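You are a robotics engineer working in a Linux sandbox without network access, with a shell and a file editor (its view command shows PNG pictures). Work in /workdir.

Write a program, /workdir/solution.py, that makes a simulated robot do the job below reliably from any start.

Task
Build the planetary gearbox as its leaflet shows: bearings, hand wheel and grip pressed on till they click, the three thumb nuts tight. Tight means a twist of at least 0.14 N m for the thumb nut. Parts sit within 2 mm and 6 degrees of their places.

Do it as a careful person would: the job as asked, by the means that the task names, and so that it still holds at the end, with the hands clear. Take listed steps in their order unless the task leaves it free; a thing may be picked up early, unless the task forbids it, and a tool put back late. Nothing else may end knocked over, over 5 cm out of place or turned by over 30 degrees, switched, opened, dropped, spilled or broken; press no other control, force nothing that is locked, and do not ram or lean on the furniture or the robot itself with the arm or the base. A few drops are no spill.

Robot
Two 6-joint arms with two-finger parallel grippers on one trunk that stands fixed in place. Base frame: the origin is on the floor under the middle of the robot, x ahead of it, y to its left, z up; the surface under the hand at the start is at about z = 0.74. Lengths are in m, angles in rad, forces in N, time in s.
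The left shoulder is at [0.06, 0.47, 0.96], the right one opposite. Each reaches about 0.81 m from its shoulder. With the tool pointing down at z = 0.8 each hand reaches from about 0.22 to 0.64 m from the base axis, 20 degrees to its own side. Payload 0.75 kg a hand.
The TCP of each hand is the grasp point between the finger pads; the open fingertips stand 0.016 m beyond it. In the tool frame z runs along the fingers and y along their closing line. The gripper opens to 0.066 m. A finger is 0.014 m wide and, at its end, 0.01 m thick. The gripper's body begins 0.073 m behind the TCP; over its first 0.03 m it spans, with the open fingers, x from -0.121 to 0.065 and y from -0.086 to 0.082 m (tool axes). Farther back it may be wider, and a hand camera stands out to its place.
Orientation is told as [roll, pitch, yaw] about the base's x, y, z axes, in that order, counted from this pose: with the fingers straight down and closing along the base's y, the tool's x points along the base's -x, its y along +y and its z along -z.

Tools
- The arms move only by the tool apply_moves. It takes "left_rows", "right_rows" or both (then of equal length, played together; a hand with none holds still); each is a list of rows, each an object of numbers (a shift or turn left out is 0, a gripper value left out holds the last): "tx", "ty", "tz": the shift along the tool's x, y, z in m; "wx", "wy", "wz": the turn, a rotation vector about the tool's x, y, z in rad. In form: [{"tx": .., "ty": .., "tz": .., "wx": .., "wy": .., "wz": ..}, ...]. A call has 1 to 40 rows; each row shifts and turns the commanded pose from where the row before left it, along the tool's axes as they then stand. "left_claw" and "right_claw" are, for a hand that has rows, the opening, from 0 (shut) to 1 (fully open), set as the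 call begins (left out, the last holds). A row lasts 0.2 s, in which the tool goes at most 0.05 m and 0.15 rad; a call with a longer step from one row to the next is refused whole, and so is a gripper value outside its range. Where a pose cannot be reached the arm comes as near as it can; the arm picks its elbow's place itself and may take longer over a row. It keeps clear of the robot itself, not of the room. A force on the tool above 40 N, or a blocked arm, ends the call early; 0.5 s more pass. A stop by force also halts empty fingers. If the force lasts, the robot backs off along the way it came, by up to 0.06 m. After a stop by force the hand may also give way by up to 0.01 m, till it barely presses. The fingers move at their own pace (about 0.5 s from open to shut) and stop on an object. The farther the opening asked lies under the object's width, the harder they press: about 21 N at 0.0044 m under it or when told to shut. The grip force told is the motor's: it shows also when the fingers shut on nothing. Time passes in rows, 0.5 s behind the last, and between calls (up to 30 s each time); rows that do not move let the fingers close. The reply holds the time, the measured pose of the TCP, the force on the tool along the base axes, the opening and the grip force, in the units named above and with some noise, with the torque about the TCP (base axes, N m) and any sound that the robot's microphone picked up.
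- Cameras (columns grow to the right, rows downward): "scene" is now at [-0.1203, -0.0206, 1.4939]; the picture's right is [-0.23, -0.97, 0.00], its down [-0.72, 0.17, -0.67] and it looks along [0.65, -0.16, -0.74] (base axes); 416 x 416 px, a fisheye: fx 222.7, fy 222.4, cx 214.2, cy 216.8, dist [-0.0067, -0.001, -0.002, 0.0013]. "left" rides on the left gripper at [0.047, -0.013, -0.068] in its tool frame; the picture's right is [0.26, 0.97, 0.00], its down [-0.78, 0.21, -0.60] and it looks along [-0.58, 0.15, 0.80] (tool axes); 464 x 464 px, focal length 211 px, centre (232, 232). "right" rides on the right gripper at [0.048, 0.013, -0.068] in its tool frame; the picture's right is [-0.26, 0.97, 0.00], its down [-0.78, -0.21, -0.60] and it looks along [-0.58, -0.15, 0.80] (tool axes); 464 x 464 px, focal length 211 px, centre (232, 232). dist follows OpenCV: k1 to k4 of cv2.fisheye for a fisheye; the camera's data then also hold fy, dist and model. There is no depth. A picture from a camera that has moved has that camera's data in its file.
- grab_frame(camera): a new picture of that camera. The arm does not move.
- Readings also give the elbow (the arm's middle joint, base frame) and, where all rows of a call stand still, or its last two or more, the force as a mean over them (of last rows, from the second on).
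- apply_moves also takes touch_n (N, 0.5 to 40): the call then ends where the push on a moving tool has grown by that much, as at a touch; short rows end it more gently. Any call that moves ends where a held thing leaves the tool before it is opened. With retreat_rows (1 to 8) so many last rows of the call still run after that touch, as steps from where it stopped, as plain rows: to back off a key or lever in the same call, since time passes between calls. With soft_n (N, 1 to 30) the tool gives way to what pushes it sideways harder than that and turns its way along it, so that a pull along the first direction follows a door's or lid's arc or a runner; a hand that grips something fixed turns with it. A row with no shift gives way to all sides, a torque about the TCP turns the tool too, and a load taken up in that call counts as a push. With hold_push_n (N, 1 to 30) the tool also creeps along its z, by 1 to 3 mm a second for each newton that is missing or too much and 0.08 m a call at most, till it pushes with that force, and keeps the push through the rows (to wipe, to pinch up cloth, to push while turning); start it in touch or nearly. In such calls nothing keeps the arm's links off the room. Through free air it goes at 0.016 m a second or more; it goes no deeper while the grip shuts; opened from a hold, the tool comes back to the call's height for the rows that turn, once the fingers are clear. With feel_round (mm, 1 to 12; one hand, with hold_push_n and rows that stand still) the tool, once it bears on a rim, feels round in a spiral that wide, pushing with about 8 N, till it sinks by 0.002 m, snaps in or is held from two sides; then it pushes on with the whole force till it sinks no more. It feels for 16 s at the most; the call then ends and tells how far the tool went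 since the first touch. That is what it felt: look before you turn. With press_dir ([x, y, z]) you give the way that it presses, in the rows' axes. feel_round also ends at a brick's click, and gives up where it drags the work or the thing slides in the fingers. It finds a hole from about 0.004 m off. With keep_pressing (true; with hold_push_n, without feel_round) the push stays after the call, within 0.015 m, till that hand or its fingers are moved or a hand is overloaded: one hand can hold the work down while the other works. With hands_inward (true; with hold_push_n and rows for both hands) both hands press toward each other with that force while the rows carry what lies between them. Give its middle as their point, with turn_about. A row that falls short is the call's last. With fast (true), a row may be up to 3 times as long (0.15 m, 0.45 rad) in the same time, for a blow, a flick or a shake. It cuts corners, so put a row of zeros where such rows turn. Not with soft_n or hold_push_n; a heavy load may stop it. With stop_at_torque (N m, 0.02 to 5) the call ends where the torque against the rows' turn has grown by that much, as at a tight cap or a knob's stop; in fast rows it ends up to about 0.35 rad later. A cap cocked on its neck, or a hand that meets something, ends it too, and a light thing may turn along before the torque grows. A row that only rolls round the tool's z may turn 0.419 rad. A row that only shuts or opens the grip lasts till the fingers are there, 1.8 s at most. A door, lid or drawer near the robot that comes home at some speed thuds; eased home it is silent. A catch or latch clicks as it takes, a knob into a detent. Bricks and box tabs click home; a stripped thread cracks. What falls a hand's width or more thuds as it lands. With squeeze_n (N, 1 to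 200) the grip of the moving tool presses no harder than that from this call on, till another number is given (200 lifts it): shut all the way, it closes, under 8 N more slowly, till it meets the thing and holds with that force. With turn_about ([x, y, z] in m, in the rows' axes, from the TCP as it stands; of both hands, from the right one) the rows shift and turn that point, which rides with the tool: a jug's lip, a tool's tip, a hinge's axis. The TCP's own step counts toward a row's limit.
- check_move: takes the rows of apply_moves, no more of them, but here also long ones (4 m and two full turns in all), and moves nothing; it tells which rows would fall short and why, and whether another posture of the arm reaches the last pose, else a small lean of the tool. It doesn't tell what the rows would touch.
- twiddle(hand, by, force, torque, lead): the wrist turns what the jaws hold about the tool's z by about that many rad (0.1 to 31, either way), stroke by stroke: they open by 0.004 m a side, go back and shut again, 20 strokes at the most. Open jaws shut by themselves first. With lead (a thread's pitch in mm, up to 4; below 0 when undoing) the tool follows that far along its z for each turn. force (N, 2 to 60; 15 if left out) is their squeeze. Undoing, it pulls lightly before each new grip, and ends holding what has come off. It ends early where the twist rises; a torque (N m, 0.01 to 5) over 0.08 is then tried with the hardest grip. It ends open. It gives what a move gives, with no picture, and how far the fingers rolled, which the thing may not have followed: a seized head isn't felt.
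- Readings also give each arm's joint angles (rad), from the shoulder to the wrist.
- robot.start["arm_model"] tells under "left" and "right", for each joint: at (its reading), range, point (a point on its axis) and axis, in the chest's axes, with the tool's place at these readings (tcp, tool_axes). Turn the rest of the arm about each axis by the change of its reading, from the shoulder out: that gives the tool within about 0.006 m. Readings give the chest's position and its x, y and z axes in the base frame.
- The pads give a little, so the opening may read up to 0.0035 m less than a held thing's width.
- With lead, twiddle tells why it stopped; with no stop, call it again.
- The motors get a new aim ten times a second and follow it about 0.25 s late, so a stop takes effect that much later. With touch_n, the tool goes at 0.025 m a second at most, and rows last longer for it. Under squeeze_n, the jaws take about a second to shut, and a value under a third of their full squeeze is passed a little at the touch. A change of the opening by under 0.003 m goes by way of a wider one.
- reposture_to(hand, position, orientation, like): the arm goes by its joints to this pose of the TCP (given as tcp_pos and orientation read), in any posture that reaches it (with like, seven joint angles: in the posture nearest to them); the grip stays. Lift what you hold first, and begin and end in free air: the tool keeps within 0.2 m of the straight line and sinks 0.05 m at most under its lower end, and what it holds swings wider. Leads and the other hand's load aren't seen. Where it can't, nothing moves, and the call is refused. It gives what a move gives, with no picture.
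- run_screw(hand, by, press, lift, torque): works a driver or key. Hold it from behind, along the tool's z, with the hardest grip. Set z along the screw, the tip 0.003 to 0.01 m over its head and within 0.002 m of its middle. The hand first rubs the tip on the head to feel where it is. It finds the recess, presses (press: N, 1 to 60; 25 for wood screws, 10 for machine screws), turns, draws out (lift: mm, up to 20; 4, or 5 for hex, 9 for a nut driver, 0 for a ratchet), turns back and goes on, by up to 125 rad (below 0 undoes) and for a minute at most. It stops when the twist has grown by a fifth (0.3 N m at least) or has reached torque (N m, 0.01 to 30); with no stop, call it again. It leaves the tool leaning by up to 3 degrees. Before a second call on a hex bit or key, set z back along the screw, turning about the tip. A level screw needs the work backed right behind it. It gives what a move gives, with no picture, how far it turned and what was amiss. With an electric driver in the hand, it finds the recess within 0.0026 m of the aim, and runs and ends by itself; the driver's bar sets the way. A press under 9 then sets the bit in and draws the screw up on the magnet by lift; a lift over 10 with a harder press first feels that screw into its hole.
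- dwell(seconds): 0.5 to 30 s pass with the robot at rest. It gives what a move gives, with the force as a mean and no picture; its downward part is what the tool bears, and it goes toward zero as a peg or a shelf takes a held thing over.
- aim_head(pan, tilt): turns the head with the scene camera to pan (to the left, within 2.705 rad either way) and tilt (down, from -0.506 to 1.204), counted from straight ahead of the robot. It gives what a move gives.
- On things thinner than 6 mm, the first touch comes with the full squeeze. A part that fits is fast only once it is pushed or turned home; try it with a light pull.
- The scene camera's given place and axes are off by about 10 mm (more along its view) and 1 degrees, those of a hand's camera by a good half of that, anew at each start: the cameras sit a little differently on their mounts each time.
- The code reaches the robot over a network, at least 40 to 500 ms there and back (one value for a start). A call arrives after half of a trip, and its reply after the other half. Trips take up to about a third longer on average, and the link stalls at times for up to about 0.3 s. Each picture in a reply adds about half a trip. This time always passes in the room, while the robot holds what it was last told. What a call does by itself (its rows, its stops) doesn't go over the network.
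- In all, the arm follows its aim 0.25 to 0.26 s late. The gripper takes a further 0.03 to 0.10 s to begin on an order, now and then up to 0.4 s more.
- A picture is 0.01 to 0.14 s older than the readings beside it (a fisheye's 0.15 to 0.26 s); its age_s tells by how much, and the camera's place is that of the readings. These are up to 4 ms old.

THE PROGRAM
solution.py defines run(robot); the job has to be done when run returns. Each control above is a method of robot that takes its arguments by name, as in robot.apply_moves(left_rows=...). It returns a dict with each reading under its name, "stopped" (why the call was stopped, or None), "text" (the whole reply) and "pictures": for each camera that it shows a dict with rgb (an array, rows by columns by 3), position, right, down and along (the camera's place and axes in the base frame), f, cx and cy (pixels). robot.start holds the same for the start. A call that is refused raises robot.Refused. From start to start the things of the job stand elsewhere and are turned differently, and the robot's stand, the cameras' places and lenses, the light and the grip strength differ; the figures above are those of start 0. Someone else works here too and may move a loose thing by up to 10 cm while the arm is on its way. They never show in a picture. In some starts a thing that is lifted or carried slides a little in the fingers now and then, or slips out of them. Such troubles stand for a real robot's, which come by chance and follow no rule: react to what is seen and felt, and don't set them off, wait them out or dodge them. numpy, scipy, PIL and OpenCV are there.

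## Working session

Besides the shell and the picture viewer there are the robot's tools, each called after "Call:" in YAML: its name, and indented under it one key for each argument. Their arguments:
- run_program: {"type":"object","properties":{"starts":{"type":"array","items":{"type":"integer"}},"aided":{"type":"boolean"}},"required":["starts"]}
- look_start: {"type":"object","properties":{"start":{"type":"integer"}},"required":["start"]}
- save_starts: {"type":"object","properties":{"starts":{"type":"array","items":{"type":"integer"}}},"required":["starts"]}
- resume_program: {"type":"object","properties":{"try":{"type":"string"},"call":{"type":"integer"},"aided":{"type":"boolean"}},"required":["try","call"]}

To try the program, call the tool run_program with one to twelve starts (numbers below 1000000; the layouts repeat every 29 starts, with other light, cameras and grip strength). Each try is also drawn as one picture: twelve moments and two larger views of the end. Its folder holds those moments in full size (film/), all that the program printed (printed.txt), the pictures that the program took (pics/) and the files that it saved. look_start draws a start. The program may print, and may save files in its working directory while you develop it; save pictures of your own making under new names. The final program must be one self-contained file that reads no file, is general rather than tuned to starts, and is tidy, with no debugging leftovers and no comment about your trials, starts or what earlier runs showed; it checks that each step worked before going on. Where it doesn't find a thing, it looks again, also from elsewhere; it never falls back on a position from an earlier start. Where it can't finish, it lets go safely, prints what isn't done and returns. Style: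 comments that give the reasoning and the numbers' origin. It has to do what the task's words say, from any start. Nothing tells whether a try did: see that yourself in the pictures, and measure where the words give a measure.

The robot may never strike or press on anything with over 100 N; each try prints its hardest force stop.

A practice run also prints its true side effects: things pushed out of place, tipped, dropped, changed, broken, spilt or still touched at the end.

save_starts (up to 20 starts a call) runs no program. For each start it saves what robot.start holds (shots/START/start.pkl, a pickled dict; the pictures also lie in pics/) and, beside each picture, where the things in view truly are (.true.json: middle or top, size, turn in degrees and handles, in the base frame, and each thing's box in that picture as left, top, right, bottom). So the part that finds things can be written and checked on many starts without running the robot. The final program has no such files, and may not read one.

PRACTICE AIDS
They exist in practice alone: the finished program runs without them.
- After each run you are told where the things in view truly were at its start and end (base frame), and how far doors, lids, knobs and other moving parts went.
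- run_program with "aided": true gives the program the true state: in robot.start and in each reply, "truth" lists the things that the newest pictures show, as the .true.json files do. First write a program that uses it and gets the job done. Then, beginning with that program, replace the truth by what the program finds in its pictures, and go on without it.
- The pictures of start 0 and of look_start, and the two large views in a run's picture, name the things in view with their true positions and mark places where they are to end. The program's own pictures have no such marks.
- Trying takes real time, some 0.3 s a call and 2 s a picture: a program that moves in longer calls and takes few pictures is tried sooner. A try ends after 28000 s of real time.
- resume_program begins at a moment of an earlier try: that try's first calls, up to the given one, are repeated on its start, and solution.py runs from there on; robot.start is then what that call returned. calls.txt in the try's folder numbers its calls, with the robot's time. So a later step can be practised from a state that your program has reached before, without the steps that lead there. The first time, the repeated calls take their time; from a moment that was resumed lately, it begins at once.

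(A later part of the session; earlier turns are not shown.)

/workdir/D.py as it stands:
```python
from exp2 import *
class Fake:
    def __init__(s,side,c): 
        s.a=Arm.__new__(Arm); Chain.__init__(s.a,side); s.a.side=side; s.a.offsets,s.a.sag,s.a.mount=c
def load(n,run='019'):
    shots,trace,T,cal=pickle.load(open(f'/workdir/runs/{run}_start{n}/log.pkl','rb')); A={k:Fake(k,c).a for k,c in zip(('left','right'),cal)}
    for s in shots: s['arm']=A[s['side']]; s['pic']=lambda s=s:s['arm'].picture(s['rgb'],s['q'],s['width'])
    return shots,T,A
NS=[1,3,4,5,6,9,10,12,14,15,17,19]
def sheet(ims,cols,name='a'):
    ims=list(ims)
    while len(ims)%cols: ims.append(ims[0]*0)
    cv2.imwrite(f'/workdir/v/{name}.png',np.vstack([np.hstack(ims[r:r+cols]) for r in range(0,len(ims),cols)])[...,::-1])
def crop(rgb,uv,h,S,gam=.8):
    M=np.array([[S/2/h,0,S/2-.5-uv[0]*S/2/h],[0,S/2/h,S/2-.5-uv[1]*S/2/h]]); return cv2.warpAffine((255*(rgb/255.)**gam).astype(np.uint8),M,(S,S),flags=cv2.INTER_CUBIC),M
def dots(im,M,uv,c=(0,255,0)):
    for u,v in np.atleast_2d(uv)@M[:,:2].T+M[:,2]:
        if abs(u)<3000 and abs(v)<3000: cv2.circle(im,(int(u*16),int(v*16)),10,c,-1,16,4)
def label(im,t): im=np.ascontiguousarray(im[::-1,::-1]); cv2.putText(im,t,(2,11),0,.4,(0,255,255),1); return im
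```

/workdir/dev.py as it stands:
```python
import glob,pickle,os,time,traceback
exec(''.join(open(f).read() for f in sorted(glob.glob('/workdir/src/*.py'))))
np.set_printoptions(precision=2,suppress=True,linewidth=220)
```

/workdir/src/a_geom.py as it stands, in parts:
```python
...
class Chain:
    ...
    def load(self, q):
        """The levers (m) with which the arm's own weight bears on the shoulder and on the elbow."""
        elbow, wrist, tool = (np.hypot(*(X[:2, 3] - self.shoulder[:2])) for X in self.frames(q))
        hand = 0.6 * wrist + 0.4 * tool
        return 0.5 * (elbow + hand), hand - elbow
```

```bash
cd /workdir; cut -c1-230 runs/020_start9/out.txt | head -120; ls runs/020_start19 runs/020_start9 runs/019_start1; cat ovl.py
```

```text
  69   91.9  take_bearings -> base [393.5  15.2] 1, 45 loose:  nut10 rier10  nut10 heel10 grip9 ring9 acer9 ring9 ring9 ring9 gear9 acer9 acer9 acer8 gear8 gear8 gear8  nut8 gear8 acer6 acer6 grip6 grip5 grip5 acer5 grip5 ring5 ac
  69   91.9  build =========== sun gear  cpu 82
  73   98.2   locate -> [310.7 202.5 747.7] tilt0 sh0.91 sc0.75 T([0.306, 0.206] r205 foot0 yaw-39 tilt0) 
  73   98.2   plan -> left lean0.00 z61.7 
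  77  105.2   see_loose -> [310.4 203.1 749.4] tilt0 sh0.95 
  80  112.2   see_loose -> [309.5 203.  750.6] tilt0 sh0.88 
  84  118.4   see_held -> [ 3.4 -0.  61.9] tilt1.1 sh0.82 w6.3 T([0.308, 0.207] r206 foot40 yaw-40 tilt0) 
  88  124.8   see_held -> [ 3.1 -0.  62. ] tilt1.8 sh0.86 w6.3 T([0.39, 0.019] r1 foot48 yaw-46 tilt1) 
  93  137.6   see_held -> [ 3.2  0.  61.6] tilt1.9 sh0.83 w6.3 T([0.393, 0.019] r2 foot28 yaw-45 tilt1) 
  98  150.3   see_held -> [ 3.3  0.  61.7] tilt1.3 sh0.83 w6.3 T([0.393, 0.021] r3 foot25 yaw-45 tilt1) 
 103  163.6   see_held -> [ 3.3  0.  61.7] tilt1.4 sh0.83 w6.3 T([0.392, 0.02] r1 foot26 yaw-45 tilt1) 
 103  163.6   line_up -> [ 0.1 -0.1 15.9] lean0.02 
 105  166.2   see_held -> [ 3.4 -0.2 61.6] tilt1.4 sh0.83 w6.3 T([0.391, 0.02] r1 foot12 yaw-45 tilt1) 
 105  166.2   passes -> True gate8 [-0.3 -0.1  2.3] 
 112  177.1   inspect -> True [0.2 0.5 0.7] tilt0.5 sh0.95 T([0.392, 0.019] r1 foot12 yaw-45 tilt0) 
 112  177.1  build =========== spacer  cpu 84
 119  189.9   locate -> [ 303.9 -180.1  746.5] tilt0 sh0.85 sc0.75 T([0.304, -0.176] r214 foot0 yaw140 tilt0) 
 119  189.9   plan -> right lean0.15 z18.7 
 123  198.6   see_loose -> [ 302.9 -180.   748.1] tilt1 sh0.74 
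 126  205.0   see_loose -> [ 303.2 -180.5  747.7] tilt0 sh0.66 
 130  211.2   see_held -> [ 2.9 -0.2 20.1] tilt0.7 sh0.79 w12.7 T([0.302, -0.178] r216 foot40 yaw141 tilt0) 
 134  217.6   see_held -> [ 2.6 -0.3 20.6] tilt1.2 sh0.90 w13.0 T([0.424, 0.021] r33 foot91 yaw132 tilt1) 
 139  230.7   see_held -> [ 1.7 -0.6 23.2] tilt2.0 sh0.80 w13.0 T([0.426, 0.02] r35 foot75 yaw132 tilt0) 
 144  244.1   see_held -> [ 1.3 -0.7 23.9] tilt1.9 sh0.80 w13.0 T([0.425, 0.023] r34 foot77 yaw132 tilt1) 
 149  257.1   see_held -> [ 2.1 -0.6 21.7] tilt2.2 sh0.79 w13.0 T([0.423, 0.02] r32 foot76 yaw132 tilt3) 
 154  270.1   see_held -> [ 1.6 -0.5 23.2] tilt1.6 sh0.80 w13.0 T([0.424, 0.019] r33 foot69 yaw132 tilt0) 
 154  270.1   line_up -> [-0.6 -1.8 52.1] lean0.16 
 156  272.4   see_held -> [ 1.4 -0.6 24. ] tilt2.6 sh0.78 w13.0 T([0.426, 0.021] r35 foot67 yaw132 tilt1) 
 157  279.4   ! apply_moves stopped in row 3 (right hand): it sank and bears again, or is held from two sides; the commanded pose is now the measured one ['the right tool went since the first touch: [0.0027, -0.0006, -0.0487]', 's
 158  279.4   see_held -> [-2.2 -0.6 24. ] tilt5.8 sh0.43 w13.0 T([0.429, 0.021] r38 foot12 yaw133 tilt1) 
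 158  279.4   passes -> False gate49 [ 8.7  0.6 -4.6] 
 161  283.7   see_held -> [ 1.5 -0.6 23.4] tilt1.2 sh0.76 w13.0 T([0.429, 0.02] r37 foot92 yaw133 tilt1) 
 166  296.3   see_held -> [ 1.8 -0.6 22.7] tilt0.8 sh0.80 w13.0 T([0.425, 0.021] r33 foot78 yaw132 tilt1) 
 171  309.2   see_held -> [ 1.3 -0.7 23.8] tilt2.1 sh0.89 w13.0 T([0.426, 0.019] r34 foot76 yaw132 tilt0) 
 175  319.3   see_held -> [ 1.5 -0.7 23.6] tilt2.2 sh0.86 w12.6 T([0.425, 0.021] r33 foot76 yaw133 tilt1) 
 175  319.3   line_up -> [-0.4 -0.3 59. ] lean0.20 
 177  322.1   see_held -> [ 2.6 -0.4 20.5] tilt0.7 sh0.76 w12.6 T([0.426, 0.021] r34 foot62 yaw133 tilt1) 
 178  336.5   ! apply_moves stopped in row 3 (right hand): it sank and bears again, or is held from two sides; the commanded pose is now the measured one ['the right tool went since the first touch: [0.0027, -0.0004, -0.0487]', 's
 179  336.5   see_held -> [ 1.5 -0.5 16.6] tilt12.2 sh0.44 w12.6 T([0.429, 0.021] r37 foot12 yaw133 tilt2) 
 179  336.5   passes -> False gate49 [ 3.6 -0.1  2.1] 
 182  340.6   see_held -> [ 2.2 -0.3 21.2] tilt3.7 sh0.79 w12.6 T([0.43, 0.021] r38 foot87 yaw133 tilt2) 
 187  353.1   see_held -> [ 1.4 -0.5 23.3] tilt2.2 sh0.83 w12.6 T([0.427, 0.02] r35 foot72 yaw133 tilt1) 
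 192  365.9   see_held -> [ 2.3 -0.4 21.2] tilt2.0 sh0.80 w12.6 T([0.425, 0.02] r33 foot76 yaw133 tilt2) 
 195  372.5   see_held -> [ 1.3 -0.5 23.3] tilt0.6 sh0.80 w12.6 T([0.426, 0.021] r34 foot71 yaw133 tilt1) 
 198  379.9   see_held -> [ 1.3 -0.7 23.6] tilt0.9 sh0.80 w12.6 T([0.425, 0.021] r33 foot75 yaw133 tilt1) 
 198  379.9   line_up -> [ 0.2 -0.3 57.6] lean0.17 
 200  382.5   see_held -> [ 2.3 -0.5 21. ] tilt1.8 sh0.82 w12.6 T([0.426, 0.02] r34 foot61 yaw133 tilt1) 
 201  395.9   ! apply_moves stopped in row 3 (right hand): it sank and bears again, or is held from two sides; the commanded pose is now the measured one ['the right tool went since the first touch: [0.0024, -0.0012, -0.0357]', 's
 202  395.9   see_held -> [ 1.1 -0.6 15.4] tilt4.7 sh0.41 w12.6 T([0.429, 0.02] r37 foot25 yaw133 tilt4) 
 202  395.9   passes -> True gate49 [ 3.7 -0.1 16. ] 
 209  408.8   inspect -> True [ 0.1 -0.1  1.2] tilt2.4 sh0.57 T([0.429, 0.02] r37 foot12 yaw133 tilt0) 
 209  408.8  build =========== spacer  cpu 89
 213  415.4   locate -> [ 569.2 -254.3  746.9] tilt0 sh0.77 sc0.86 T([0.569, -0.248] r320 foot0 yaw126 tilt0) 
 213  415.4   plan -> right lean0.15 z18.7 
 217  424.4   see_loose -> [ 568.2 -253.2  745.1] tilt0 sh0.66 
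 220  430.9   see_loose -> [ 567.8 -253.   744.8] tilt1 sh0.62 
 224  436.7   see_held -> [ 3.4 -0.1 16.9] tilt1.2 sh0.72 w12.9 T([0.571, -0.248] r321 foot43 yaw124 tilt0) 
 228  444.0   see_held -> [ 3.5 -0.2 16.3] tilt1.9 sh0.85 w12.9 T([0.366, 0.049] r40 foot81 yaw143 tilt2) 
 233  457.2   see_held -> [ 3.8 -0.  15.9] tilt0.8 sh0.80 w12.9 T([0.372, 0.051] r38 foot78 yaw143 tilt1) 
 238  469.8   see_held -> [ 3.2  0.  16.6] tilt1.5 sh0.80 w12.9 T([0.371, 0.05] r37 foot69 yaw142 tilt2) 
 243  483.0   see_held -> [ 3.5  0.  16.3] tilt1.2 sh0.88 w12.9 T([0.372, 0.05] r37 foot73 yaw142 tilt2) 
 247  492.4   see_held -> [ 3.1  0.  16.7] tilt1.1 sh0.85 w12.9 T([0.371, 0.049] r37 foot68 yaw142 tilt2) 
 247  492.4   line_up -> [-0.6 -0.8 54.6] lean0.12 
 249  494.9   see_held -> [ 3.2 -0.  16.5] tilt1.3 sh0.80 w12.9 T([0.372, 0.051] r38 foot60 yaw142 tilt2) 
 250  516.8   ! apply_moves None ['the right tool went since the first touch: [0.0001, 0.0005, 0.0]']
 251  516.8   see_held -> [ 3.6 -0.  16.7] tilt3.6 sh0.47 w12.9 T([0.372, 0.052] r38 foot14 yaw142 tilt1) 
 251  516.8   passes -> True gate49 [ 0.1  3.  -1.3] 
 257  526.9   inspect -> True [-0.1  0.2  2. ] tilt3.1 sh0.67 T([0.372, 0.052] r37 foot12 yaw142 tilt0) 
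 257  526.9  build =========== spacer  cpu 92
 261  534.5   locate -> [ 448.2 -412.7  737.6] tilt0 sh0.70 sc0.94 T([0.451, -0.407] r431 foot-8 yaw-140 tilt0) 
 261  534.5   plan -> right lean0.00 z9.5 
 265  540.8   see_loose -> [ 449.1 -412.7  736.9] tilt1 sh0.64 
 268  547.3   see_loose -> [ 449.3 -413.2  736.5] tilt1 sh0.59 
 272  553.1   see_held -> [ 1.5 -0.2 18.9] tilt1.2 sh0.64 w12.8 T([0.452, -0.407] r431 foot31 yaw-139 tilt0) 
 276  561.2   see_held -> [ 1.6 -0.2 18.2] tilt1.4 sh0.89 w12.8 T([0.37, -0.014] r40 foot95 yaw-86 tilt0) 
 281  573.5   see_held -> [ 2.2  0.  17.1] tilt0.8 sh0.84 w12.8 T([0.373, -0.014] r38 foot71 yaw-86 tilt1) 
 281  573.5   line_up -> [-0.8 -0.6 58.6] lean0.02 
 283  576.2   see_held -> [ 2.  -0.1 17.4] tilt1.1 sh0.76 w12.8 T([0.373, -0.014] r38 foot57 yaw-86 tilt1) 
 283  576.2   passes -> True gate49 [-0.  -0.3 43.5] 
 290  588.2   inspect -> True [ 0.9  0.2 49.9] tilt1.1 sh0.53 T([0.374, -0.014] r37 foot12 yaw-86 tilt0) 
 290  588.2   tamp 5 N
 305  611.7   inspect -> False [ 1.1  0.5 49.7] tilt1.8 sh0.40 T([0.374, -0.014] r37 foot12 yaw-86 tilt0) 
 312  624.0   locate -> [283.  356.3 742.6] tilt18 sh0.50 sc0.53 T([0.372, 0.052] r38 foot12 yaw142 tilt0) 
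 319  637.5   locate -> [632.9 -52.3 747.2] tilt90 sh0.49 sc0.95 T([0.624, -0.045] r242 foot-9 yaw87 tilt90) 
 325  652.1   ! apply_moves stopped in row 2 (left hand): the force on the tool passed its limit at 40 N (the readings are from after the stop); the commanded pose is now the measured one ['stopped in row 2 (left hand): the force 
the left arm was stopped: stopped in row 2 (left hand): the force on the tool passed its limit at 40 N (the readings are from after the stop); the commanded pose is now the measured one
 325  652.1   recover 
 332  663.3   inspect -> True [-0.5 -0.6  2.4] tilt1.8 sh0.76 T([0.374, -0.014] r37 foot12 yaw-86 tilt0) 
 332  663.3  build =========== spacer  cpu 96
 335  671.9   ! apply_moves stopped in row 3 (left hand): the force on the tool passed its limit at 40 N (the readings are from after the stop); the commanded pose is now the measured one ['stopped in row 3 (left hand): the force 
the left arm was stopped: stopped in row 3 (left hand): the force on the tool passed its limit at 40 N (the readings are from after the stop); the commanded pose is now the measured one
 335  671.9   recover 
 341  680.0   ! apply_moves stopped in row 2 (left hand): the force on the tool passed its limit at 40 N (the readings are from after the stop); the commanded pose is now the measured one ['stopped in row 2 (left hand): the force 
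the left arm was stopped: stopped in row 2 (left hand): the force on the tool passed its limit at 40 N (the readings are from after the stop); the commanded pose is now the measured one
 341  680.0   recover 
 347  688.5   ! apply_moves stopped in row 2 (left hand): the force on the tool passed its limit at 40 N (the readings are from after the stop); the commanded pose is now the measured one ['stopped in row 2 (left hand): the force 
the left arm was stopped: stopped in row 2 (left hand): the force on the tool passed its limit at 40 N (the readings are from after the stop); the commanded pose is now the measured one
 347  688.5   recover 
 353  696.4   ! apply_moves stopped in row 2 (left hand): the force on the tool passed its limit at 40 N (the readings are from after the stop); the commanded pose is now the measured one ['stopped in row 2 (left hand): the force 
the left arm was stopped: stopped in row 2 (left hand): the force on the tool passed its limit at 40 N (the readings are from after the stop); the commanded pose is now the measured one
 353  696.4   recover 
 359  704.3   ! apply_moves stopped in row 2 (left hand): the force on the tool passed its limit at 40 N (the readings are from after the stop); the commanded pose is now the measured one ['stopped in row 2 (left hand): the force 
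the left arm was stopped: stopped in row 2 (left hand): the force on the tool passed its limit at 40 N (the readings are from after the stop); the commanded pose is now the measured one
 359  704.3   recover 
 365  712.4   ! apply_moves stopped in row 2 (left hand): the force on the tool passed its limit at 40 N (the readings are from after the stop); the commanded pose is now the measured one ['stopped in row 2 (left hand): the force 
the left arm was stopped: stopped in row 2 (left hand): the force on the tool passed its limit at 40 N (the readings are from after the stop); the commanded pose is now the measured one
 365  712.4   recover 
 371  720.6   ! apply_moves stopped in row 2 (left hand): the force on the tool passed its limit at 40 N (the readings are from after the stop); the commanded pose is now the measured one ['stopped in row 2 (left hand): the force 
the left arm was stopped: stopped in row 2 (left hand): the force on the tool passed its limit at 40 N (the readings are from after the stop); the commanded pose is now the measured one
 371  720.6   recover 
 377  729.1   ! apply_moves stopped in row 2 (left hand): the force on the tool passed its limit at 40 N (the readings are from after the stop); the commanded pose is now the measured one ['stopped in row 2 (left hand): the force 
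the left arm was stopped: stopped in row 2 (left hand): the force on the tool passed its limit at 40 N (the readings are from after the stop); the commanded pose is now the measured one
 377  729.1   recover 
Stopped: the spacer could not be fitted. Not fitted: spacer
 383  738.3  end cpu 97
runs/019_start1:
calls.txt
film.png
log.pkl
out.txt
printed.txt
solution.py

runs/020_start19:
calls.txt
film.png
fits.pkl
out.txt
printed.txt
solution.py

runs/020_start9:
calls.txt
film.png
fits.pkl
out.txt
printed.txt
solution.py
"""ovl.py RUN_startN [tag|call ...]: draw logged fits on the run's pictures"""
from D import *
d=sys.argv[1]; fits,trace=pickle.load(open(f'runs/{d}/fits.pkl','rb')); SH={k.name:k for k in KINDS}; ims=[]; S=int(os.environ.get('S',230))
for (n,side),tag,cam,name,X,share in fits:
    if not(any(a==tag or a==str(n) and tag!='base' or a=='b%d'%n and tag=='base' or a==tag+':'+name.split()[-1] for a in sys.argv[2:])): continue
    f=[f for k in(n+1,n) for f in glob.glob(f'runs/{d}/pics/%03d_{side}.png'%k)][0]; rgb=cv2.imread(f)[...,::-1]; p=Picture(rgb,cam,np.zeros((SIZE,SIZE),np.uint8))
    shape=BASE if name=='base' else SHAFT_END if name=='square' else SH[name].shape; uv=p.project(carry(X,p.visible(shape,X)[0]))
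    c=(uv.max(0)+uv.min(0))/2; h=min(232,max(20,np.ptp(uv,axis=0).max()*float(os.environ.get('Z',.8)))); im,M=crop(rgb,c,h,S); im2=im.copy(); dots(im2,M,uv)
    ims+=[label(im,'%d %s'%(n,tag)),label(im2,'%.2f'%share)][int(os.environ.get('ONE',0)):]
sheet(ims[:48],min(8,len(ims)))
```

View /workdir/runs/020_start9/film.png

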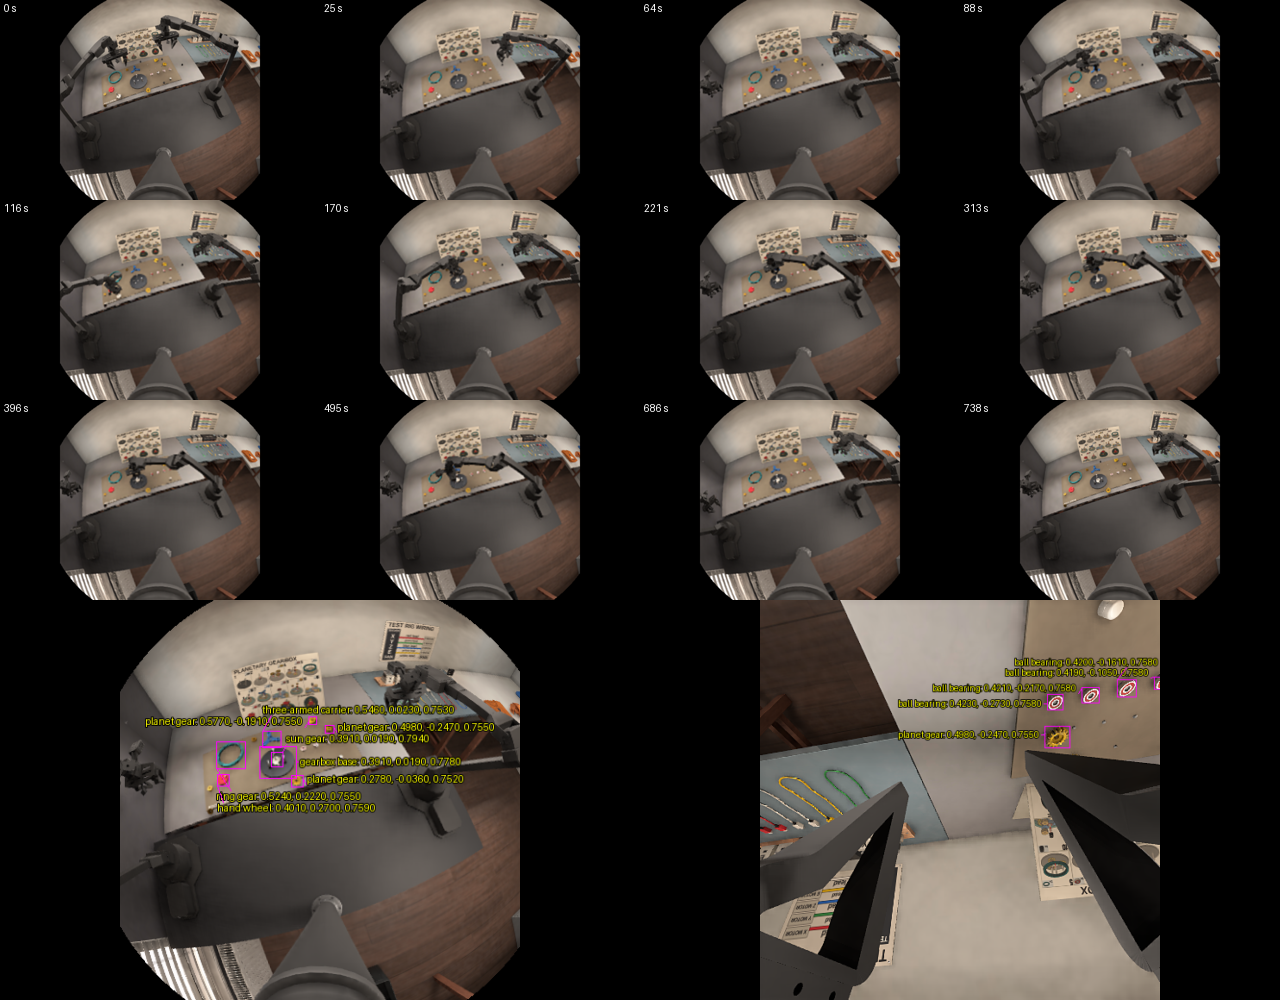

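```bash
cd /workdir; ls -la runs/019_start*/log.pkl runs/020_start*/ | head -70; ls shots | head -30; ls shots/0; df -h /workdir | tail -1; cat D.py; cat both.sh; cat mock3.py
```

```text
-rw-r--r-- 1 agent agent 26084353 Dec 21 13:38 runs/019_start1/log.pkl
-rw-r--r-- 1 agent agent 26738845 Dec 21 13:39 runs/019_start10/log.pkl
-rw-r--r-- 1 agent agent 25434409 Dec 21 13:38 runs/019_start12/log.pkl
-rw-r--r-- 1 agent agent 27387864 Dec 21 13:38 runs/019_start14/log.pkl
-rw-r--r-- 1 agent agent 26086264 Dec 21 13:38 runs/019_start15/log.pkl
-rw-r--r-- 1 agent agent 25434824 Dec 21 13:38 runs/019_start17/log.pkl
-rw-r--r-- 1 agent agent 25434042 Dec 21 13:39 runs/019_start19/log.pkl
-rw-r--r-- 1 agent agent 26737698 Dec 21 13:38 runs/019_start3/log.pkl
-rw-r--r-- 1 agent agent 32599085 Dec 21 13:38 runs/019_start4/log.pkl
-rw-r--r-- 1 agent agent 25434565 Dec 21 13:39 runs/019_start5/log.pkl
-rw-r--r-- 1 agent agent 26736682 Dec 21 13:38 runs/019_start6/log.pkl
-rw-r--r-- 1 agent agent 28040272 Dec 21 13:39 runs/019_start9/log.pkl

runs/020_start1/:
total 12
drwxr-xr-x  2 agent agent 4096 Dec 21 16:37 .
drwxr-xr-x 56 agent agent 4096 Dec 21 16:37 ..
-rw-r--r--  1 agent agent    0 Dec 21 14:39 out.txt
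-rw-r--r--  1 agent agent    0 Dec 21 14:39 printed.txt
-rw-r--r--  1 agent agent  410 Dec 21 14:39 solution.py

runs/020_start10/:
total 12
drwxr-xr-x  2 agent agent 4096 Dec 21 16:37 .
drwxr-xr-x 56 agent agent 4096 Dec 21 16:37 ..
-rw-r--r--  1 agent agent    0 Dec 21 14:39 out.txt
-rw-r--r--  1 agent agent    0 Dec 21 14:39 printed.txt
-rw-r--r--  1 agent agent  410 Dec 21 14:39 solution.py

runs/020_start14/:
total 12
drwxr-xr-x  2 agent agent 4096 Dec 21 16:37 .
drwxr-xr-x 56 agent agent 4096 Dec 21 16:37 ..
-rw-r--r--  1 agent agent    0 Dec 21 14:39 out.txt
-rw-r--r--  1 agent agent    0 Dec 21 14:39 printed.txt
-rw-r--r--  1 agent agent  410 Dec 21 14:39 solution.py

runs/020_start19/:
total 1612
drwxr-xr-x  2 agent agent    4096 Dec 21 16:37 .
drwxr-xr-x 56 agent agent    4096 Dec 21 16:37 ..
-rw-r--r--  1 agent agent   12874 Jan  1  1970 calls.txt
-rw-r--r--  1 agent agent 1096411 Jan  1  1970 film.png
-rw-r--r--  1 agent agent  507843 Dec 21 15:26 fits.pkl
-rw-r--r--  1 agent agent   12533 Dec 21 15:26 out.txt
-rw-r--r--  1 agent agent       0 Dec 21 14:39 printed.txt
-rw-r--r--  1 agent agent     410 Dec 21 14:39 solution.py

runs/020_start3/:
total 1092
drwxr-xr-x  2 agent agent    4096 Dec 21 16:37 .
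drwxr-xr-x 56 agent agent    4096 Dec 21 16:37 ..
-rw-r--r--  1 agent agent    1576 Jan  1  1970 calls.txt
-rw-r--r--  1 agent agent 1039418 Jan  1  1970 film.png
-rw-r--r--  1 agent agent   53993 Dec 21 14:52 fits.pkl
-rw-r--r--  1 agent agent    1241 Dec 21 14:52 out.txt
-rw-r--r--  1 agent agent       0 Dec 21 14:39 printed.txt
-rw-r--r--  1 agent agent     410 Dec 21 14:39 solution.py

runs/020_start4/:
total 12
drwxr-xr-x  2 agent agent 4096 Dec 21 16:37 .
drwxr-xr-x 56 agent agent 4096 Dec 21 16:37 ..
-rw-r--r--  1 agent agent    0 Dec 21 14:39 out.txt
-rw-r--r--  1 agent agent    0 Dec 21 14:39 printed.txt
-rw-r--r--  1 agent agent  410 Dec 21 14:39 solution.py

runs/020_start5/:
total 12
drwxr-xr-x  2 agent agent 4096 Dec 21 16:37 .
0
1
10
11
12
13
14
15
16
17
18
19
2
3
4
5
6
7
8
9
pics
start.pkl
/dev/vda        252G  2.0G   80G   3% /
from exp2 import *
class Fake:
    def __init__(s,side,c): 
        s.a=Arm.__new__(Arm); Chain.__init__(s.a,side); s.a.side=side; s.a.offsets,s.a.sag,s.a.mount=c
def load(n,run='019'):
    shots,trace,T,cal=pickle.load(open(f'/workdir/runs/{run}_start{n}/log.pkl','rb')); A={k:Fake(k,c).a for k,c in zip(('left','right'),cal)}
    for s in shots: s['arm']=A[s['side']]; s['pic']=lambda s=s:s['arm'].picture(s['rgb'],s['q'],s['width'])
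    return shots,T,A
NS=[1,3,4,5,6,9,10,12,14,15,17,19]
def sheet(ims,cols,name='a'):
    ims=list(ims)
    while len(ims)%cols: ims.append(ims[0]*0)
    cv2.imwrite(f'/workdir/v/{name}.png',np.vstack([np.hstack(ims[r:r+cols]) for r in range(0,len(ims),cols)])[...,::-1])
def crop(rgb,uv,h,S,gam=.8):
    M=np.array([[S/2/h,0,S/2-.5-uv[0]*S/2/h],[0,S/2/h,S/2-.5-uv[1]*S/2/h]]); return cv2.warpAffine((255*(rgb/255.)**gam).astype(np.uint8),M,(S,S),flags=cv2.INTER_CUBIC),M
def dots(im,M,uv,c=(0,255,0)):
    for u,v in np.atleast_2d(uv)@M[:,:2].T+M[:,2]:
        if abs(u)<3000 and abs(v)<3000: cv2.circle(im,(int(u*16),int(v*16)),10,c,-1,16,4)
def label(im,t): im=np.ascontiguousarray(im[::-1,::-1]); cv2.putText(im,t,(2,11),0,.4,(0,255,255),1); return im
export OMP_NUM_THREADS=1 OPENBLAS_NUM_THREADS=1 OPENCV_FOR_THREADS_NUM=1
python3 $1 1 3 4 5 6 9 > /tmp/o1 2>&1 & python3 $1 10 12 14 15 17 19 >/tmp/o2 2>&1; wait; cat /tmp/o1 /tmp/o2 | tr -d "'" | cut -c1-${2:-300}
"""dry run of the planning and motion logic with the vision stubbed out"""
import sys,json
from dev import *
import dev
src=open('mock2.py').read(); exec(src[src.index('class Mock'):src.index("k=sys.argv[1]")])
TK={'sun gear':SUN,'planet gear':PLANET,'ball bearing':BEARING,'ring gear':RING,'spacer':SPACER,'three-armed carrier':CARRIER,'thumb nut':NUT,'hand wheel':WHEEL,'crank grip':GRIP}
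mm=lambda v:(np.asarray(v)*1e3).round(); rng=np.random.default_rng(0); out=[]
def bearings(j):
    T=[]
    for t in pickle.load(open(f'runs/019_start{k_}/log.pkl','rb'))[2]:
        if not any(u['name']==t['name'] and np.linalg.norm(np.subtract(u['centre'],t['centre']))<.005 for u in T): T.append(t)
    b=j.bench; g=lambda n:[t for t in T if t['name']==n][0]; t=g('gearbox base'); b.base=shift(*t['centre'][:2],MAT)@turn(2,np.radians(t['yaw']+90))
    t=g('gearbox kit board'); b.lay_out(shift(*t['centre'][:2],MAT)@turn(2,np.radians(t['yaw']+90))); b.clutter[:]=False; j.arm=j.arms[0]
    for t in T:
        if t['name'] in TK:
            k=TK[t['name']]; o=b.outward(k,np.array(t['centre'])); y=o if o is not None and 3<t['tilt']<60 else rng.uniform(0,6.28)
            X=shift(*t['centre'])@turn(2,y)@turn(1,np.radians(t['tilt']))@shift(z=-t['size'][2]/2); b.loose.append(Part(k,b.settle(k,X)))
    for k in KINDS:
        for _ in range(k.count-sum(p.kind is k for p in b.loose)): b.loose.append(Part(k,shift(*b.spots(k,j.arms[1])[0][1])))
Job.take_bearings=bearings; dev.note=lambda *a:None; dev.locate=lambda p,part,b:Fit(part.pose,0,1,1); Arm.look=lambda a:None; Arm.drag=lambda a,q:0*q
Job.see_held=Job.see_base=Job.see_loose=Job.see_square=Job.probe=lambda *a:None
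def inspect(j,s): j.link.clicks+=getattr(s,'n',0); s.n=1; return Part(s.kind,j.bench.place(s))
Job.inspect=inspect
_plan=Job.plan
def plan(j,p,s):
    c=time.process_time()
    try: a,X,w=_plan(j,p,s)
    except Mishap:
        b=j.bench; print(p.kind.name,carry(inv(b.mat),p.middle),p.pose[:3,2],'near',[(q.kind.name,mm(q.middle-p.middle)) for q in b.loose if np.linalg.norm(q.middle-p.middle)<.07],[[len(b.grasps(a,p,x,True)) for x in PITCHES[1::3]] for a in j.arms]); raise
    pass; c=time.process_time()-c; out.append('%s%s%s%s%s'%(p.kind.name[-4:],'/t%d'%np.degrees(tilt(p.pose)) if tilt(p.pose)>.1 else '',a.side[0].upper(),'%.2f'%lean(X) if lean(X)>.01 else '','(%.0fs)'%c if c>2 else '')); return a,X,w
Job.plan=plan; _sd=Job.set_down
def sd(j,s):
    _sd(j,s); p=j.bench.loose[-1]; t=tilt(p.pose); out[-1]+='>%.2f,%.2f t%d'%(*p.pose[:2,3],np.degrees(t))
    if min(t,np.pi-t)<.4: p.pose=level(p.pose,MAT)
Job.set_down=sd
for k_ in sys.argv[1:]:
    k=k_; m=Mock(k); rng=np.random.default_rng(int(k)+int(os.environ.get('SEED',0))); out.clear(); c=time.process_time()
    try: dev.run(m)
    except Exception: print(traceback.format_exc()[-600:]); break
    print(k,'t%.0f cpu%.0f'%(m.t,time.process_time()-c),' '.join(o for o in out if len(o)>5))
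```

```bash
cd /workdir; cat > tt.py <<'E'
import pickle,sys,numpy as np
np.set_printoptions(precision=3,suppress=True,linewidth=220)
fits,tr=pickle.load(open(f'runs/{sys.argv[1]}/fits.pkl','rb')); side=sys.argv[2]
for a in sys.argv[3:]:
    lo,hi=(list(map(int,a.split('-')))*2)[:2]
    for n in range(lo,hi+1):
        name,k,r=tr[n-1]
        if name=='grab_frame': continue
        q=r.get(side+'_joint angles')
        print(n,name[:8],r.get('time'),{a:b for a,b in k.items() if a not in('position','orientation','like','press_dir')},np.array(r[side+'_tcp_pos'])*1e3,np.array(r[side+'_orientation']),'F',r[side+'_ft_force'],'T',r[side+'_ft_torque'],'w',r[side+'_grip_width'],np.array(q)[[0,1,3,4,5,6]] if q else '',(r['stopped'] or '')[:30])
E
python3 tt.py 020_start9 left 105-116 318-343 | cut -c1-250; sed -n 320,336p runs/020_start9/calls.txt
```

```text
106 apply_mo 168.0 {} [395.9  22.7 823.2] [ 0.032  0.011 -0.869] F [5.5, -7.5, 9.8] T [0.42, 0.44, 0.09] w 0.0063 [ 0.937  0.899  0.932 -0.031  1.325  0.077] 
107 apply_mo 170.1 {'left_claw': 0.33030303030303027} [396.1  22.6 822.9] [ 0.032  0.009 -0.869] F [7.2, -8.8, 2.1] T [0.29, 0.28, 0.03] w 0.0225 [ 0.937  0.899  0.932 -0.031  1.321  0.075] 
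108 apply_mo 172.1 {} [396.5  23.  862.6] [ 0.033  0.01  -0.866] F [-1.2, 2.6, -8.3] T [-0.27, -0.23, 0.0] w 0.0225 [ 0.937  0.859  0.874 -0.033  1.421  0.075] 
109 apply_mo 174.4 {} [392.1  35.  897.8] [ 0.018 -0.307 -0.928] F [11.9, -16.1, -2.1] T [0.2, 0.19, 0.07] w 0.0225 [ 0.925  0.534  1.375 -0.021  0.925  0.009] 
110 repostur 175.5 {'hand': 'left'} [391.5  35.1 896.3] [ 0.019 -0.316 -0.929] F [13.8, -17.2, -1.0] T [0.41, 0.16, -0.05] w 0.0225 [ 0.925  0.529  1.391 -0.023  0.906  0.01 ] 
111 apply_mo 177.1 {'left_claw': 1.0} [390.8  35.1 896.2] [ 0.019 -0.316 -0.93 ] F [4.4, -4.6, 0.1] T [0.11, 0.17, -0.03] w 0.0661 [ 0.927  0.529  1.393 -0.023  0.906  0.01 ] 
113 apply_mo 182.0 {} [313.6 445.4 999.2] [ 0.023 -0.266 -0.1  ] F [10.3, -2.4, 3.0] T [0.05, -0.31, 0.0] w 0.0661 [ 0.119 -0.501  2.272 -0.031  1.105  0.031] 
114 repostur 183.5 {'hand': 'left'} [311.7 446.3 998.4] [ 0.023 -0.265 -0.096] F [9.1, -1.7, 4.1] T [0.08, 0.08, 0.01] w 0.0661 [ 0.115 -0.506  2.278 -0.031  1.107  0.031] 
115 apply_mo 184.6 {'left_claw': 1.0} [311.6 446.3 998.2] [ 0.023 -0.263 -0.096] F [8.2, -1.0, 3.7] T [0.06, 0.11, -0.04] w 0.0661 [ 0.115 -0.506  2.279 -0.031  1.105  0.031] 
116 apply_mo 187.3 {} [311.2 446.4 997.9] [ 0.023 -0.263 -0.096] F [7.4, -1.9, 2.6] T [0.1, 0.09, -0.02] w 0.0661 [ 0.115 -0.506  2.281 -0.03   1.105  0.031] 
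318 apply_mo 637.5 {'right_claw': 1.0} [312.6 445.9 998.6] [ 0.024 -0.267 -0.094] F [3.7, 0.2, 1.6] T [0.03, 0.29, -0.02] w 0.0661 [ 0.12  -0.504  2.278 -0.035  1.103  0.038] 
320 apply_mo 644.9 {} [312.7 445.8 998.8] [ 0.024 -0.269 -0.096] F [3.3, -1.1, 0.4] T [0.04, 0.18, -0.02] w 0.0661 [ 0.12  -0.504  2.278 -0.035  1.101  0.038] 
321 repostur 646.0 {'hand': 'right'} [312.7 445.8 998.8] [ 0.024 -0.269 -0.096] F [3.1, -0.2, -0.8] T [0.03, 0.16, -0.02] w 0.0661 [ 0.12  -0.504  2.278 -0.035  1.101  0.038] 
322 apply_mo 647.2 {'right_claw': 1.0} [312.7 445.8 998.8] [ 0.024 -0.269 -0.096] F [2.1, -0.1, 0.6] T [0.04, 0.14, 0.01] w 0.0661 [ 0.12  -0.506  2.278 -0.035  1.101  0.038] 
323 apply_mo 649.0 {} [256.  539.3 902.2] [0.023 0.025 0.319] F [6.6, -15.1, 13.7] T [2.03, 1.02, -0.1] w 0.0661 [-0.319 -0.328  2.466 -0.026  1.026  0.012] 
324 repostur 650.2 {'hand': 'left'} [255.5 539.3 901.5] [0.019 0.025 0.321] F [4.4, -18.3, 9.6] T [2.52, 0.61, -0.02] w 0.0661 [-0.321 -0.326  2.47  -0.023  1.025  0.012] 
325 apply_mo 652.1 {'left_claw': 1.0} [253.  537.9 875.2] [0.012 0.035 0.346] F [0.1, -0.3, -9.8] T [0.07, -0.36, 0.0] w 0.0661 [-0.328 -0.262  2.52  -0.014  0.92   0.026] stopped in row 2 (left hand): 
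326 apply_mo 653.6 {'left_claw': 1.0} [253.2 538.5 876.3] [0.014 0.037 0.346] F [0.1, 0.4, -9.7] T [0.07, -0.39, 0.03] w 0.0661 [-0.328 -0.264  2.517 -0.016  0.925  0.026] 
327 apply_mo 655.2 {} [254.4 539.7 919.3] [0.019 0.024 0.356] F [1.7, -4.0, -12.2] T [0.27, -0.27, 0.02] w 0.0661 [-0.328 -0.37   2.435 -0.019  1.101  0.037] 
328 repostur 656.3 {'hand': 'left'} [254.1 539.6 920.1] [0.018 0.024 0.358] F [-4.0, -5.4, 0.8] T [0.68, -0.31, 0.03] w 0.0661 [-0.328 -0.372  2.433 -0.019  1.107  0.037] 
329 apply_mo 660.8 {} [374.9   5.8 888.4] [ 0.026 -0.293 -0.993] F [-10.9, 15.3, 0.5] T [0.34, 0.26, -0.04] w 0.0661 [ 0.983  0.6    1.292 -0.028  0.958  0.005] 
330 repostur 661.9 {'hand': 'left'} [373.9   4.2 887.7] [ 0.026 -0.295 -0.995] F [-9.6, 14.9, 1.0] T [0.38, 0.32, 0.01] w 0.0661 [ 0.986  0.602  1.288 -0.03   0.956  0.009] 
331 apply_mo 663.3 {'left_claw': 1.0} [372.9   4.6 856.9] [ 0.026 -0.289 -1.002] F [-1.1, 1.6, 3.7] T [0.09, 0.1, 0.0] w 0.0661 [ 0.986  0.642  1.328 -0.028  0.883  0.003] 
333 apply_mo 669.1 {} [256.  536.8 897.8] [0.01  0.049 0.288] F [21.5, -17.2, 2.3] T [2.46, 0.76, -0.6] w 0.0661 [-0.318 -0.302  2.463 -0.014  1.031 -0.023] 
334 repostur 670.2 {'hand': 'left'} [253.1 536.8 896.8] [0.01  0.054 0.291] F [23.0, -16.7, -3.2] T [1.96, 0.71, -0.6] w 0.0661 [-0.321 -0.307  2.471 -0.014  1.031 -0.024] 
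335 apply_mo 671.9 {'left_claw': 1.0} [251.1 537.3 875.5] [0.014 0.059 0.338] F [0.0, 0.8, -10.7] T [0.08, -0.36, 0.02] w 0.0661 [-0.326 -0.253  2.51  -0.016  0.944  0.019] stopped in row 3 (left hand): 
336 apply_mo 673.4 {'left_claw': 1.0} [251.6 537.5 876. ] [0.014 0.059 0.338] F [-0.4, -0.6, -9.4] T [0.11, -0.44, 0.01] w 0.0661 [-0.326 -0.253  2.508 -0.016  0.946  0.019] 
337 apply_mo 674.9 {} [252.9 537.9 919.8] [0.012 0.05  0.344] F [1.3, -2.7, -10.1] T [0.14, -0.35, 0.06] w 0.0661 [-0.326 -0.358  2.423 -0.012  1.127  0.021] 
338 repostur 676.2 {'hand': 'left'} [253.1 538.2 920.9] [0.014 0.049 0.347] F [0.0, -3.6, 5.8] T [0.23, 0.43, 0.08] w 0.0661 [-0.328 -0.36   2.421 -0.014  1.131  0.024] 
339 apply_mo 677.5 {} [253.7 539.2 902.4] [0.014 0.04  0.353] F [-1.1, -24.4, 23.2] T [3.73, 0.86, 0.41] w 0.0661 [-0.332 -0.325  2.463 -0.014  1.044  0.028] 
340 repostur 678.6 {'hand': 'left'} [253.4 539.  901. ] [0.014 0.038 0.353] F [3.1, -23.7, 21.8] T [3.44, 1.14, 0.36] w 0.0661 [-0.332 -0.323  2.468 -0.014  1.037  0.026] 
341 apply_mo 680.0 {'left_claw': 1.0} [251.7 538.1 881.7] [0.012 0.042 0.352] F [0.0, 1.6, -6.6] T [0.08, -0.37, 0.0] w 0.0661 [-0.33  -0.279  2.508 -0.012  0.956  0.03 ] stopped in row 2 (left hand): 
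342 apply_mo 681.5 {'left_claw': 1.0} [251.6 537.9 882. ] [0.009 0.044 0.354] F [0.5, -2.5, -7.6] T [0.21, -0.39, 0.02] w 0.0661 [-0.333 -0.279  2.506 -0.009  0.958  0.026] 
343 apply_mo 683.0 {} [250.5 538.  922.7] [0.003 0.04  0.361] F [-0.1, -2.6, -10.6] T [0.26, -0.34, -0.04] w 0.0661 [-0.34  -0.379  2.429 -0.003  1.133  0.023] 
320 644.9 s apply_moves
321 646.0 s reposture_to
322 647.2 s apply_moves
323 649.0 s apply_moves
324 650.2 s reposture_to
325 652.1 s apply_moves
326 653.6 s apply_moves
327 655.2 s apply_moves
328 656.3 s reposture_to
329 660.8 s apply_moves
330 661.9 s reposture_to
331 663.3 s apply_moves
332 663.7 s grab_frame
333 669.1 s apply_moves
334 670.2 s reposture_to
335 671.9 s apply_moves
336 673.4 s apply_moves
```

```bash
cd /workdir; python3 tt.py 020_start19 left 131-140 166-175 | cut -c1-290; python3 - <<'E'
import pickle
fits,tr=pickle.load(open('/workdir/runs/020_start19/fits.pkl','rb'))
print(tr[133][2]); print(tr[170][2])
E
```

```text
131 apply_mo 253.8 {} [471.   57.3 835.3] [ 0.042  0.019 -0.717] F [5.4, -6.9, 5.0] T [0.28, 0.26, 0.03] w 0.0232 [ 0.801  1.037  0.625 -0.04   1.504  0.087] 
133 apply_mo 256.8 {} [471.7  56.9 825.7] [ 0.042  0.017 -0.717] F [14.8, -16.3, 11.5] T [0.29, 0.37, 0.07] w 0.0229 [ 0.801  1.044  0.641 -0.04   1.478  0.087] 
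134 twiddle 272.9 {'hand': 'left', 'by': 3, 'force': 15, 'lead': 1.25, 'torque': 0.06} [474.2  57.3 831.7] [-0.005  0.052 -1.749] F [-17.7, 18.5, -1.9] T [-0.3, -0.32, -0.05] w 0.0372 [ 0.798  1.075  0.56  -0.04   1.541 -0.951] the twist at the wrist rose to
136 twiddle 303.9 {'hand': 'left', 'by': 3, 'force': 15, 'lead': 1.25, 'torque': 0.2} [472.2  56.7 829.6] [-0.049 -0.035  2.421] F [15.6, -13.8, 2.5] T [0.25, 0.41, 0.1] w 0.0236 [ 0.803  1.075  0.567 -0.045  1.538 -3.06 ] the arm has no room for the st
138 apply_mo 307.7 {'left_claw': 0.5909090909090908} [471.6  55.6 829.5] [-0.049 -0.033  2.419] F [15.1, -14.9, 1.5] T [0.27, 0.26, 0.06] w 0.0392 [ 0.805  1.073  0.571 -0.047  1.534 -3.06 ] 
139 apply_mo 309.7 {} [469.2  55.6 862.6] [-0.054 -0.039  2.417] F [-9.3, 9.7, -6.1] T [-0.27, -0.35, -0.05] w 0.0392 [ 0.81   1.061  0.487 -0.051  1.637 -3.061] 
140 repostur 311.1 {'hand': 'left'} [468.7  56.1 864.5] [-0.054 -0.049  2.419] F [-20.8, 21.7, -2.2] T [-0.22, -0.19, -0.03] w 0.0392 [ 0.81   1.079  0.443 -0.051  1.67  -3.061] 
166 apply_mo 367.6 {} [420.3  85.8 840.6] [ 0.021  0.026 -0.799] F [4.3, -4.5, 5.0] T [0.22, 0.42, 0.08] w 0.023 [ 0.826  0.754  1.15  -0.021  1.265  0.031] 
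168 apply_mo 370.6 {} [419.6  86.3 832.3] [ 0.021  0.026 -0.799] F [6.5, -6.3, 13.6] T [0.32, 0.52, 0.04] w 0.0227 [ 0.826  0.761  1.164 -0.021  1.244  0.031] 
169 twiddle 385.8 {'hand': 'left', 'by': 3, 'force': 15, 'lead': 1.25, 'torque': 0.06} [418.3  85.1 836.3] [-0.023  0.038 -1.756] F [-2.4, 2.0, -0.8] T [-0.21, -0.15, 0.05] w 0.0365 [ 0.829  0.766  1.141 -0.019  1.276 -0.922] the twist at the wrist rose to
171 twiddle 462.7 {'hand': 'left', 'by': 3, 'force': 15, 'lead': 1.25, 'torque': 0.2} [418.1  84.4 797.9] [-0.041 -0.047  2.377] F [-2.8, 4.3, 2.5] T [0.06, 0.09, 0.03] w 0.066 [ 0.836  0.829  1.157 -0.038  1.204 -3.056] 
173 apply_mo 466.9 {'left_claw': 0.5909090909090908} [417.6  84.3 797.3] [-0.04  -0.049  2.374] F [-2.8, 3.1, 2.5] T [-0.06, 0.02, 0.06] w 0.039 [ 0.838  0.831  1.157 -0.038  1.204 -3.06 ] 
174 apply_mo 468.7 {} [416.2  87.3 833.4] [-0.045 -0.054  2.376] F [-2.2, 3.3, -7.4] T [-0.28, -0.27, -0.01] w 0.039 [ 0.838  0.77   1.145 -0.044  1.283 -3.06 ] 
175 repostur 470.0 {'hand': 'left'} [416.8  85.9 837.1] [-0.042 -0.052  2.373] F [-9.3, 8.5, -5.2] T [-0.25, -0.38, 0.0] w 0.039 [ 0.838  0.77   1.133 -0.04   1.293 -3.063] 
{'stopped': 'the twist at the wrist rose to the torque asked for', 'time': 272.9, 'left_tcp_pos': [0.4742, 0.0573, 0.8317], 'left_orientation': [-0.005, 0.052, -1.749], 'left_ft_force': [-17.7, 18.5, -1.9], 'left_mean force': [-11.4, 11.84, -1.33], 'left_ft_torque': [-0.3, -0.32, -0.05], 'left_grip_width': 0.0372, 'left_grip_force': 0.1, 'left_joint angles': [0.798, 1.075, 0.0, 0.56, -0.04, 1.541, -0.951], 'left_elbow': [0.2658, 0.2606, 1.0499], 'right_tcp_pos': [0.3173, -0.4404, 0.9973], 'right_orientation': [0.002, -0.299, 0.115], 'right_ft_force': [-0.2, 0.4, 0.4], 'right_mean force': [0.1, 0.01, -0.08], 'right_ft_torque': [0.0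, 0.02, -0.05], 'right_grip_width': 0.0661, 'right_grip_force': 0.0, 'right_joint angles': [0.113, -0.504, 0.0, 2.288, 0.003, 1.061, -0.005], 'right_elbow': [-0.032, -0.4802, 1.251], 'chest position': [0.0, -0.0002, 0.96], 'chest axes': [[1.0, 0.0, 0.0], [0.0, 1.0, 0.0], [0.0, 0.0, 1.0]], 'head pan, tilt': [-0.044, 0.712], 'fingers rolled': 0.593, 'strokes': 2}
{'stopped': None, 'time': 462.7, 'left_tcp_pos': [0.4181, 0.0844, 0.7979], 'left_orientation': [-0.041, -0.047, 2.377], 'left_ft_force': [-2.8, 4.3, 2.5], 'left_mean force': [-1.81, 2.56, 3.57], 'left_ft_torque': [0.06, 0.09, 0.03], 'left_grip_width': 0.066, 'left_grip_force': 0.0, 'left_joint angles': [0.836, 0.829, 0.0, 1.157, -0.038, 1.204, -3.056], 'left_elbow': [0.2338, 0.2781, 1.1216], 'right_tcp_pos': [0.3172, -0.4404, 0.9973], 'right_orientation': [0.002, -0.298, 0.117], 'right_ft_force': [0.3, 0.5, 0.4], 'right_mean force': [0.14, 0.04, 0.2], 'right_ft_torque': [0.01, 0.03, 0.0], 'right_grip_width': 0.0661, 'right_grip_force': 0.1, 'right_joint angles': [0.113, -0.504, 0.0, 2.288, 0.003, 1.061, -0.005], 'right_elbow': [-0.032, -0.4802, 1.251], 'chest position': [0.0, -0.0002, 0.96], 'chest axes': [[1.0, 0.0, 0.0], [0.0, 1.0, 0.0], [0.0, 0.0, 1.0]], 'head pan, tilt': [-0.044, 0.712], 'fingers rolled': 1.798, 'strokes': 5}
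```

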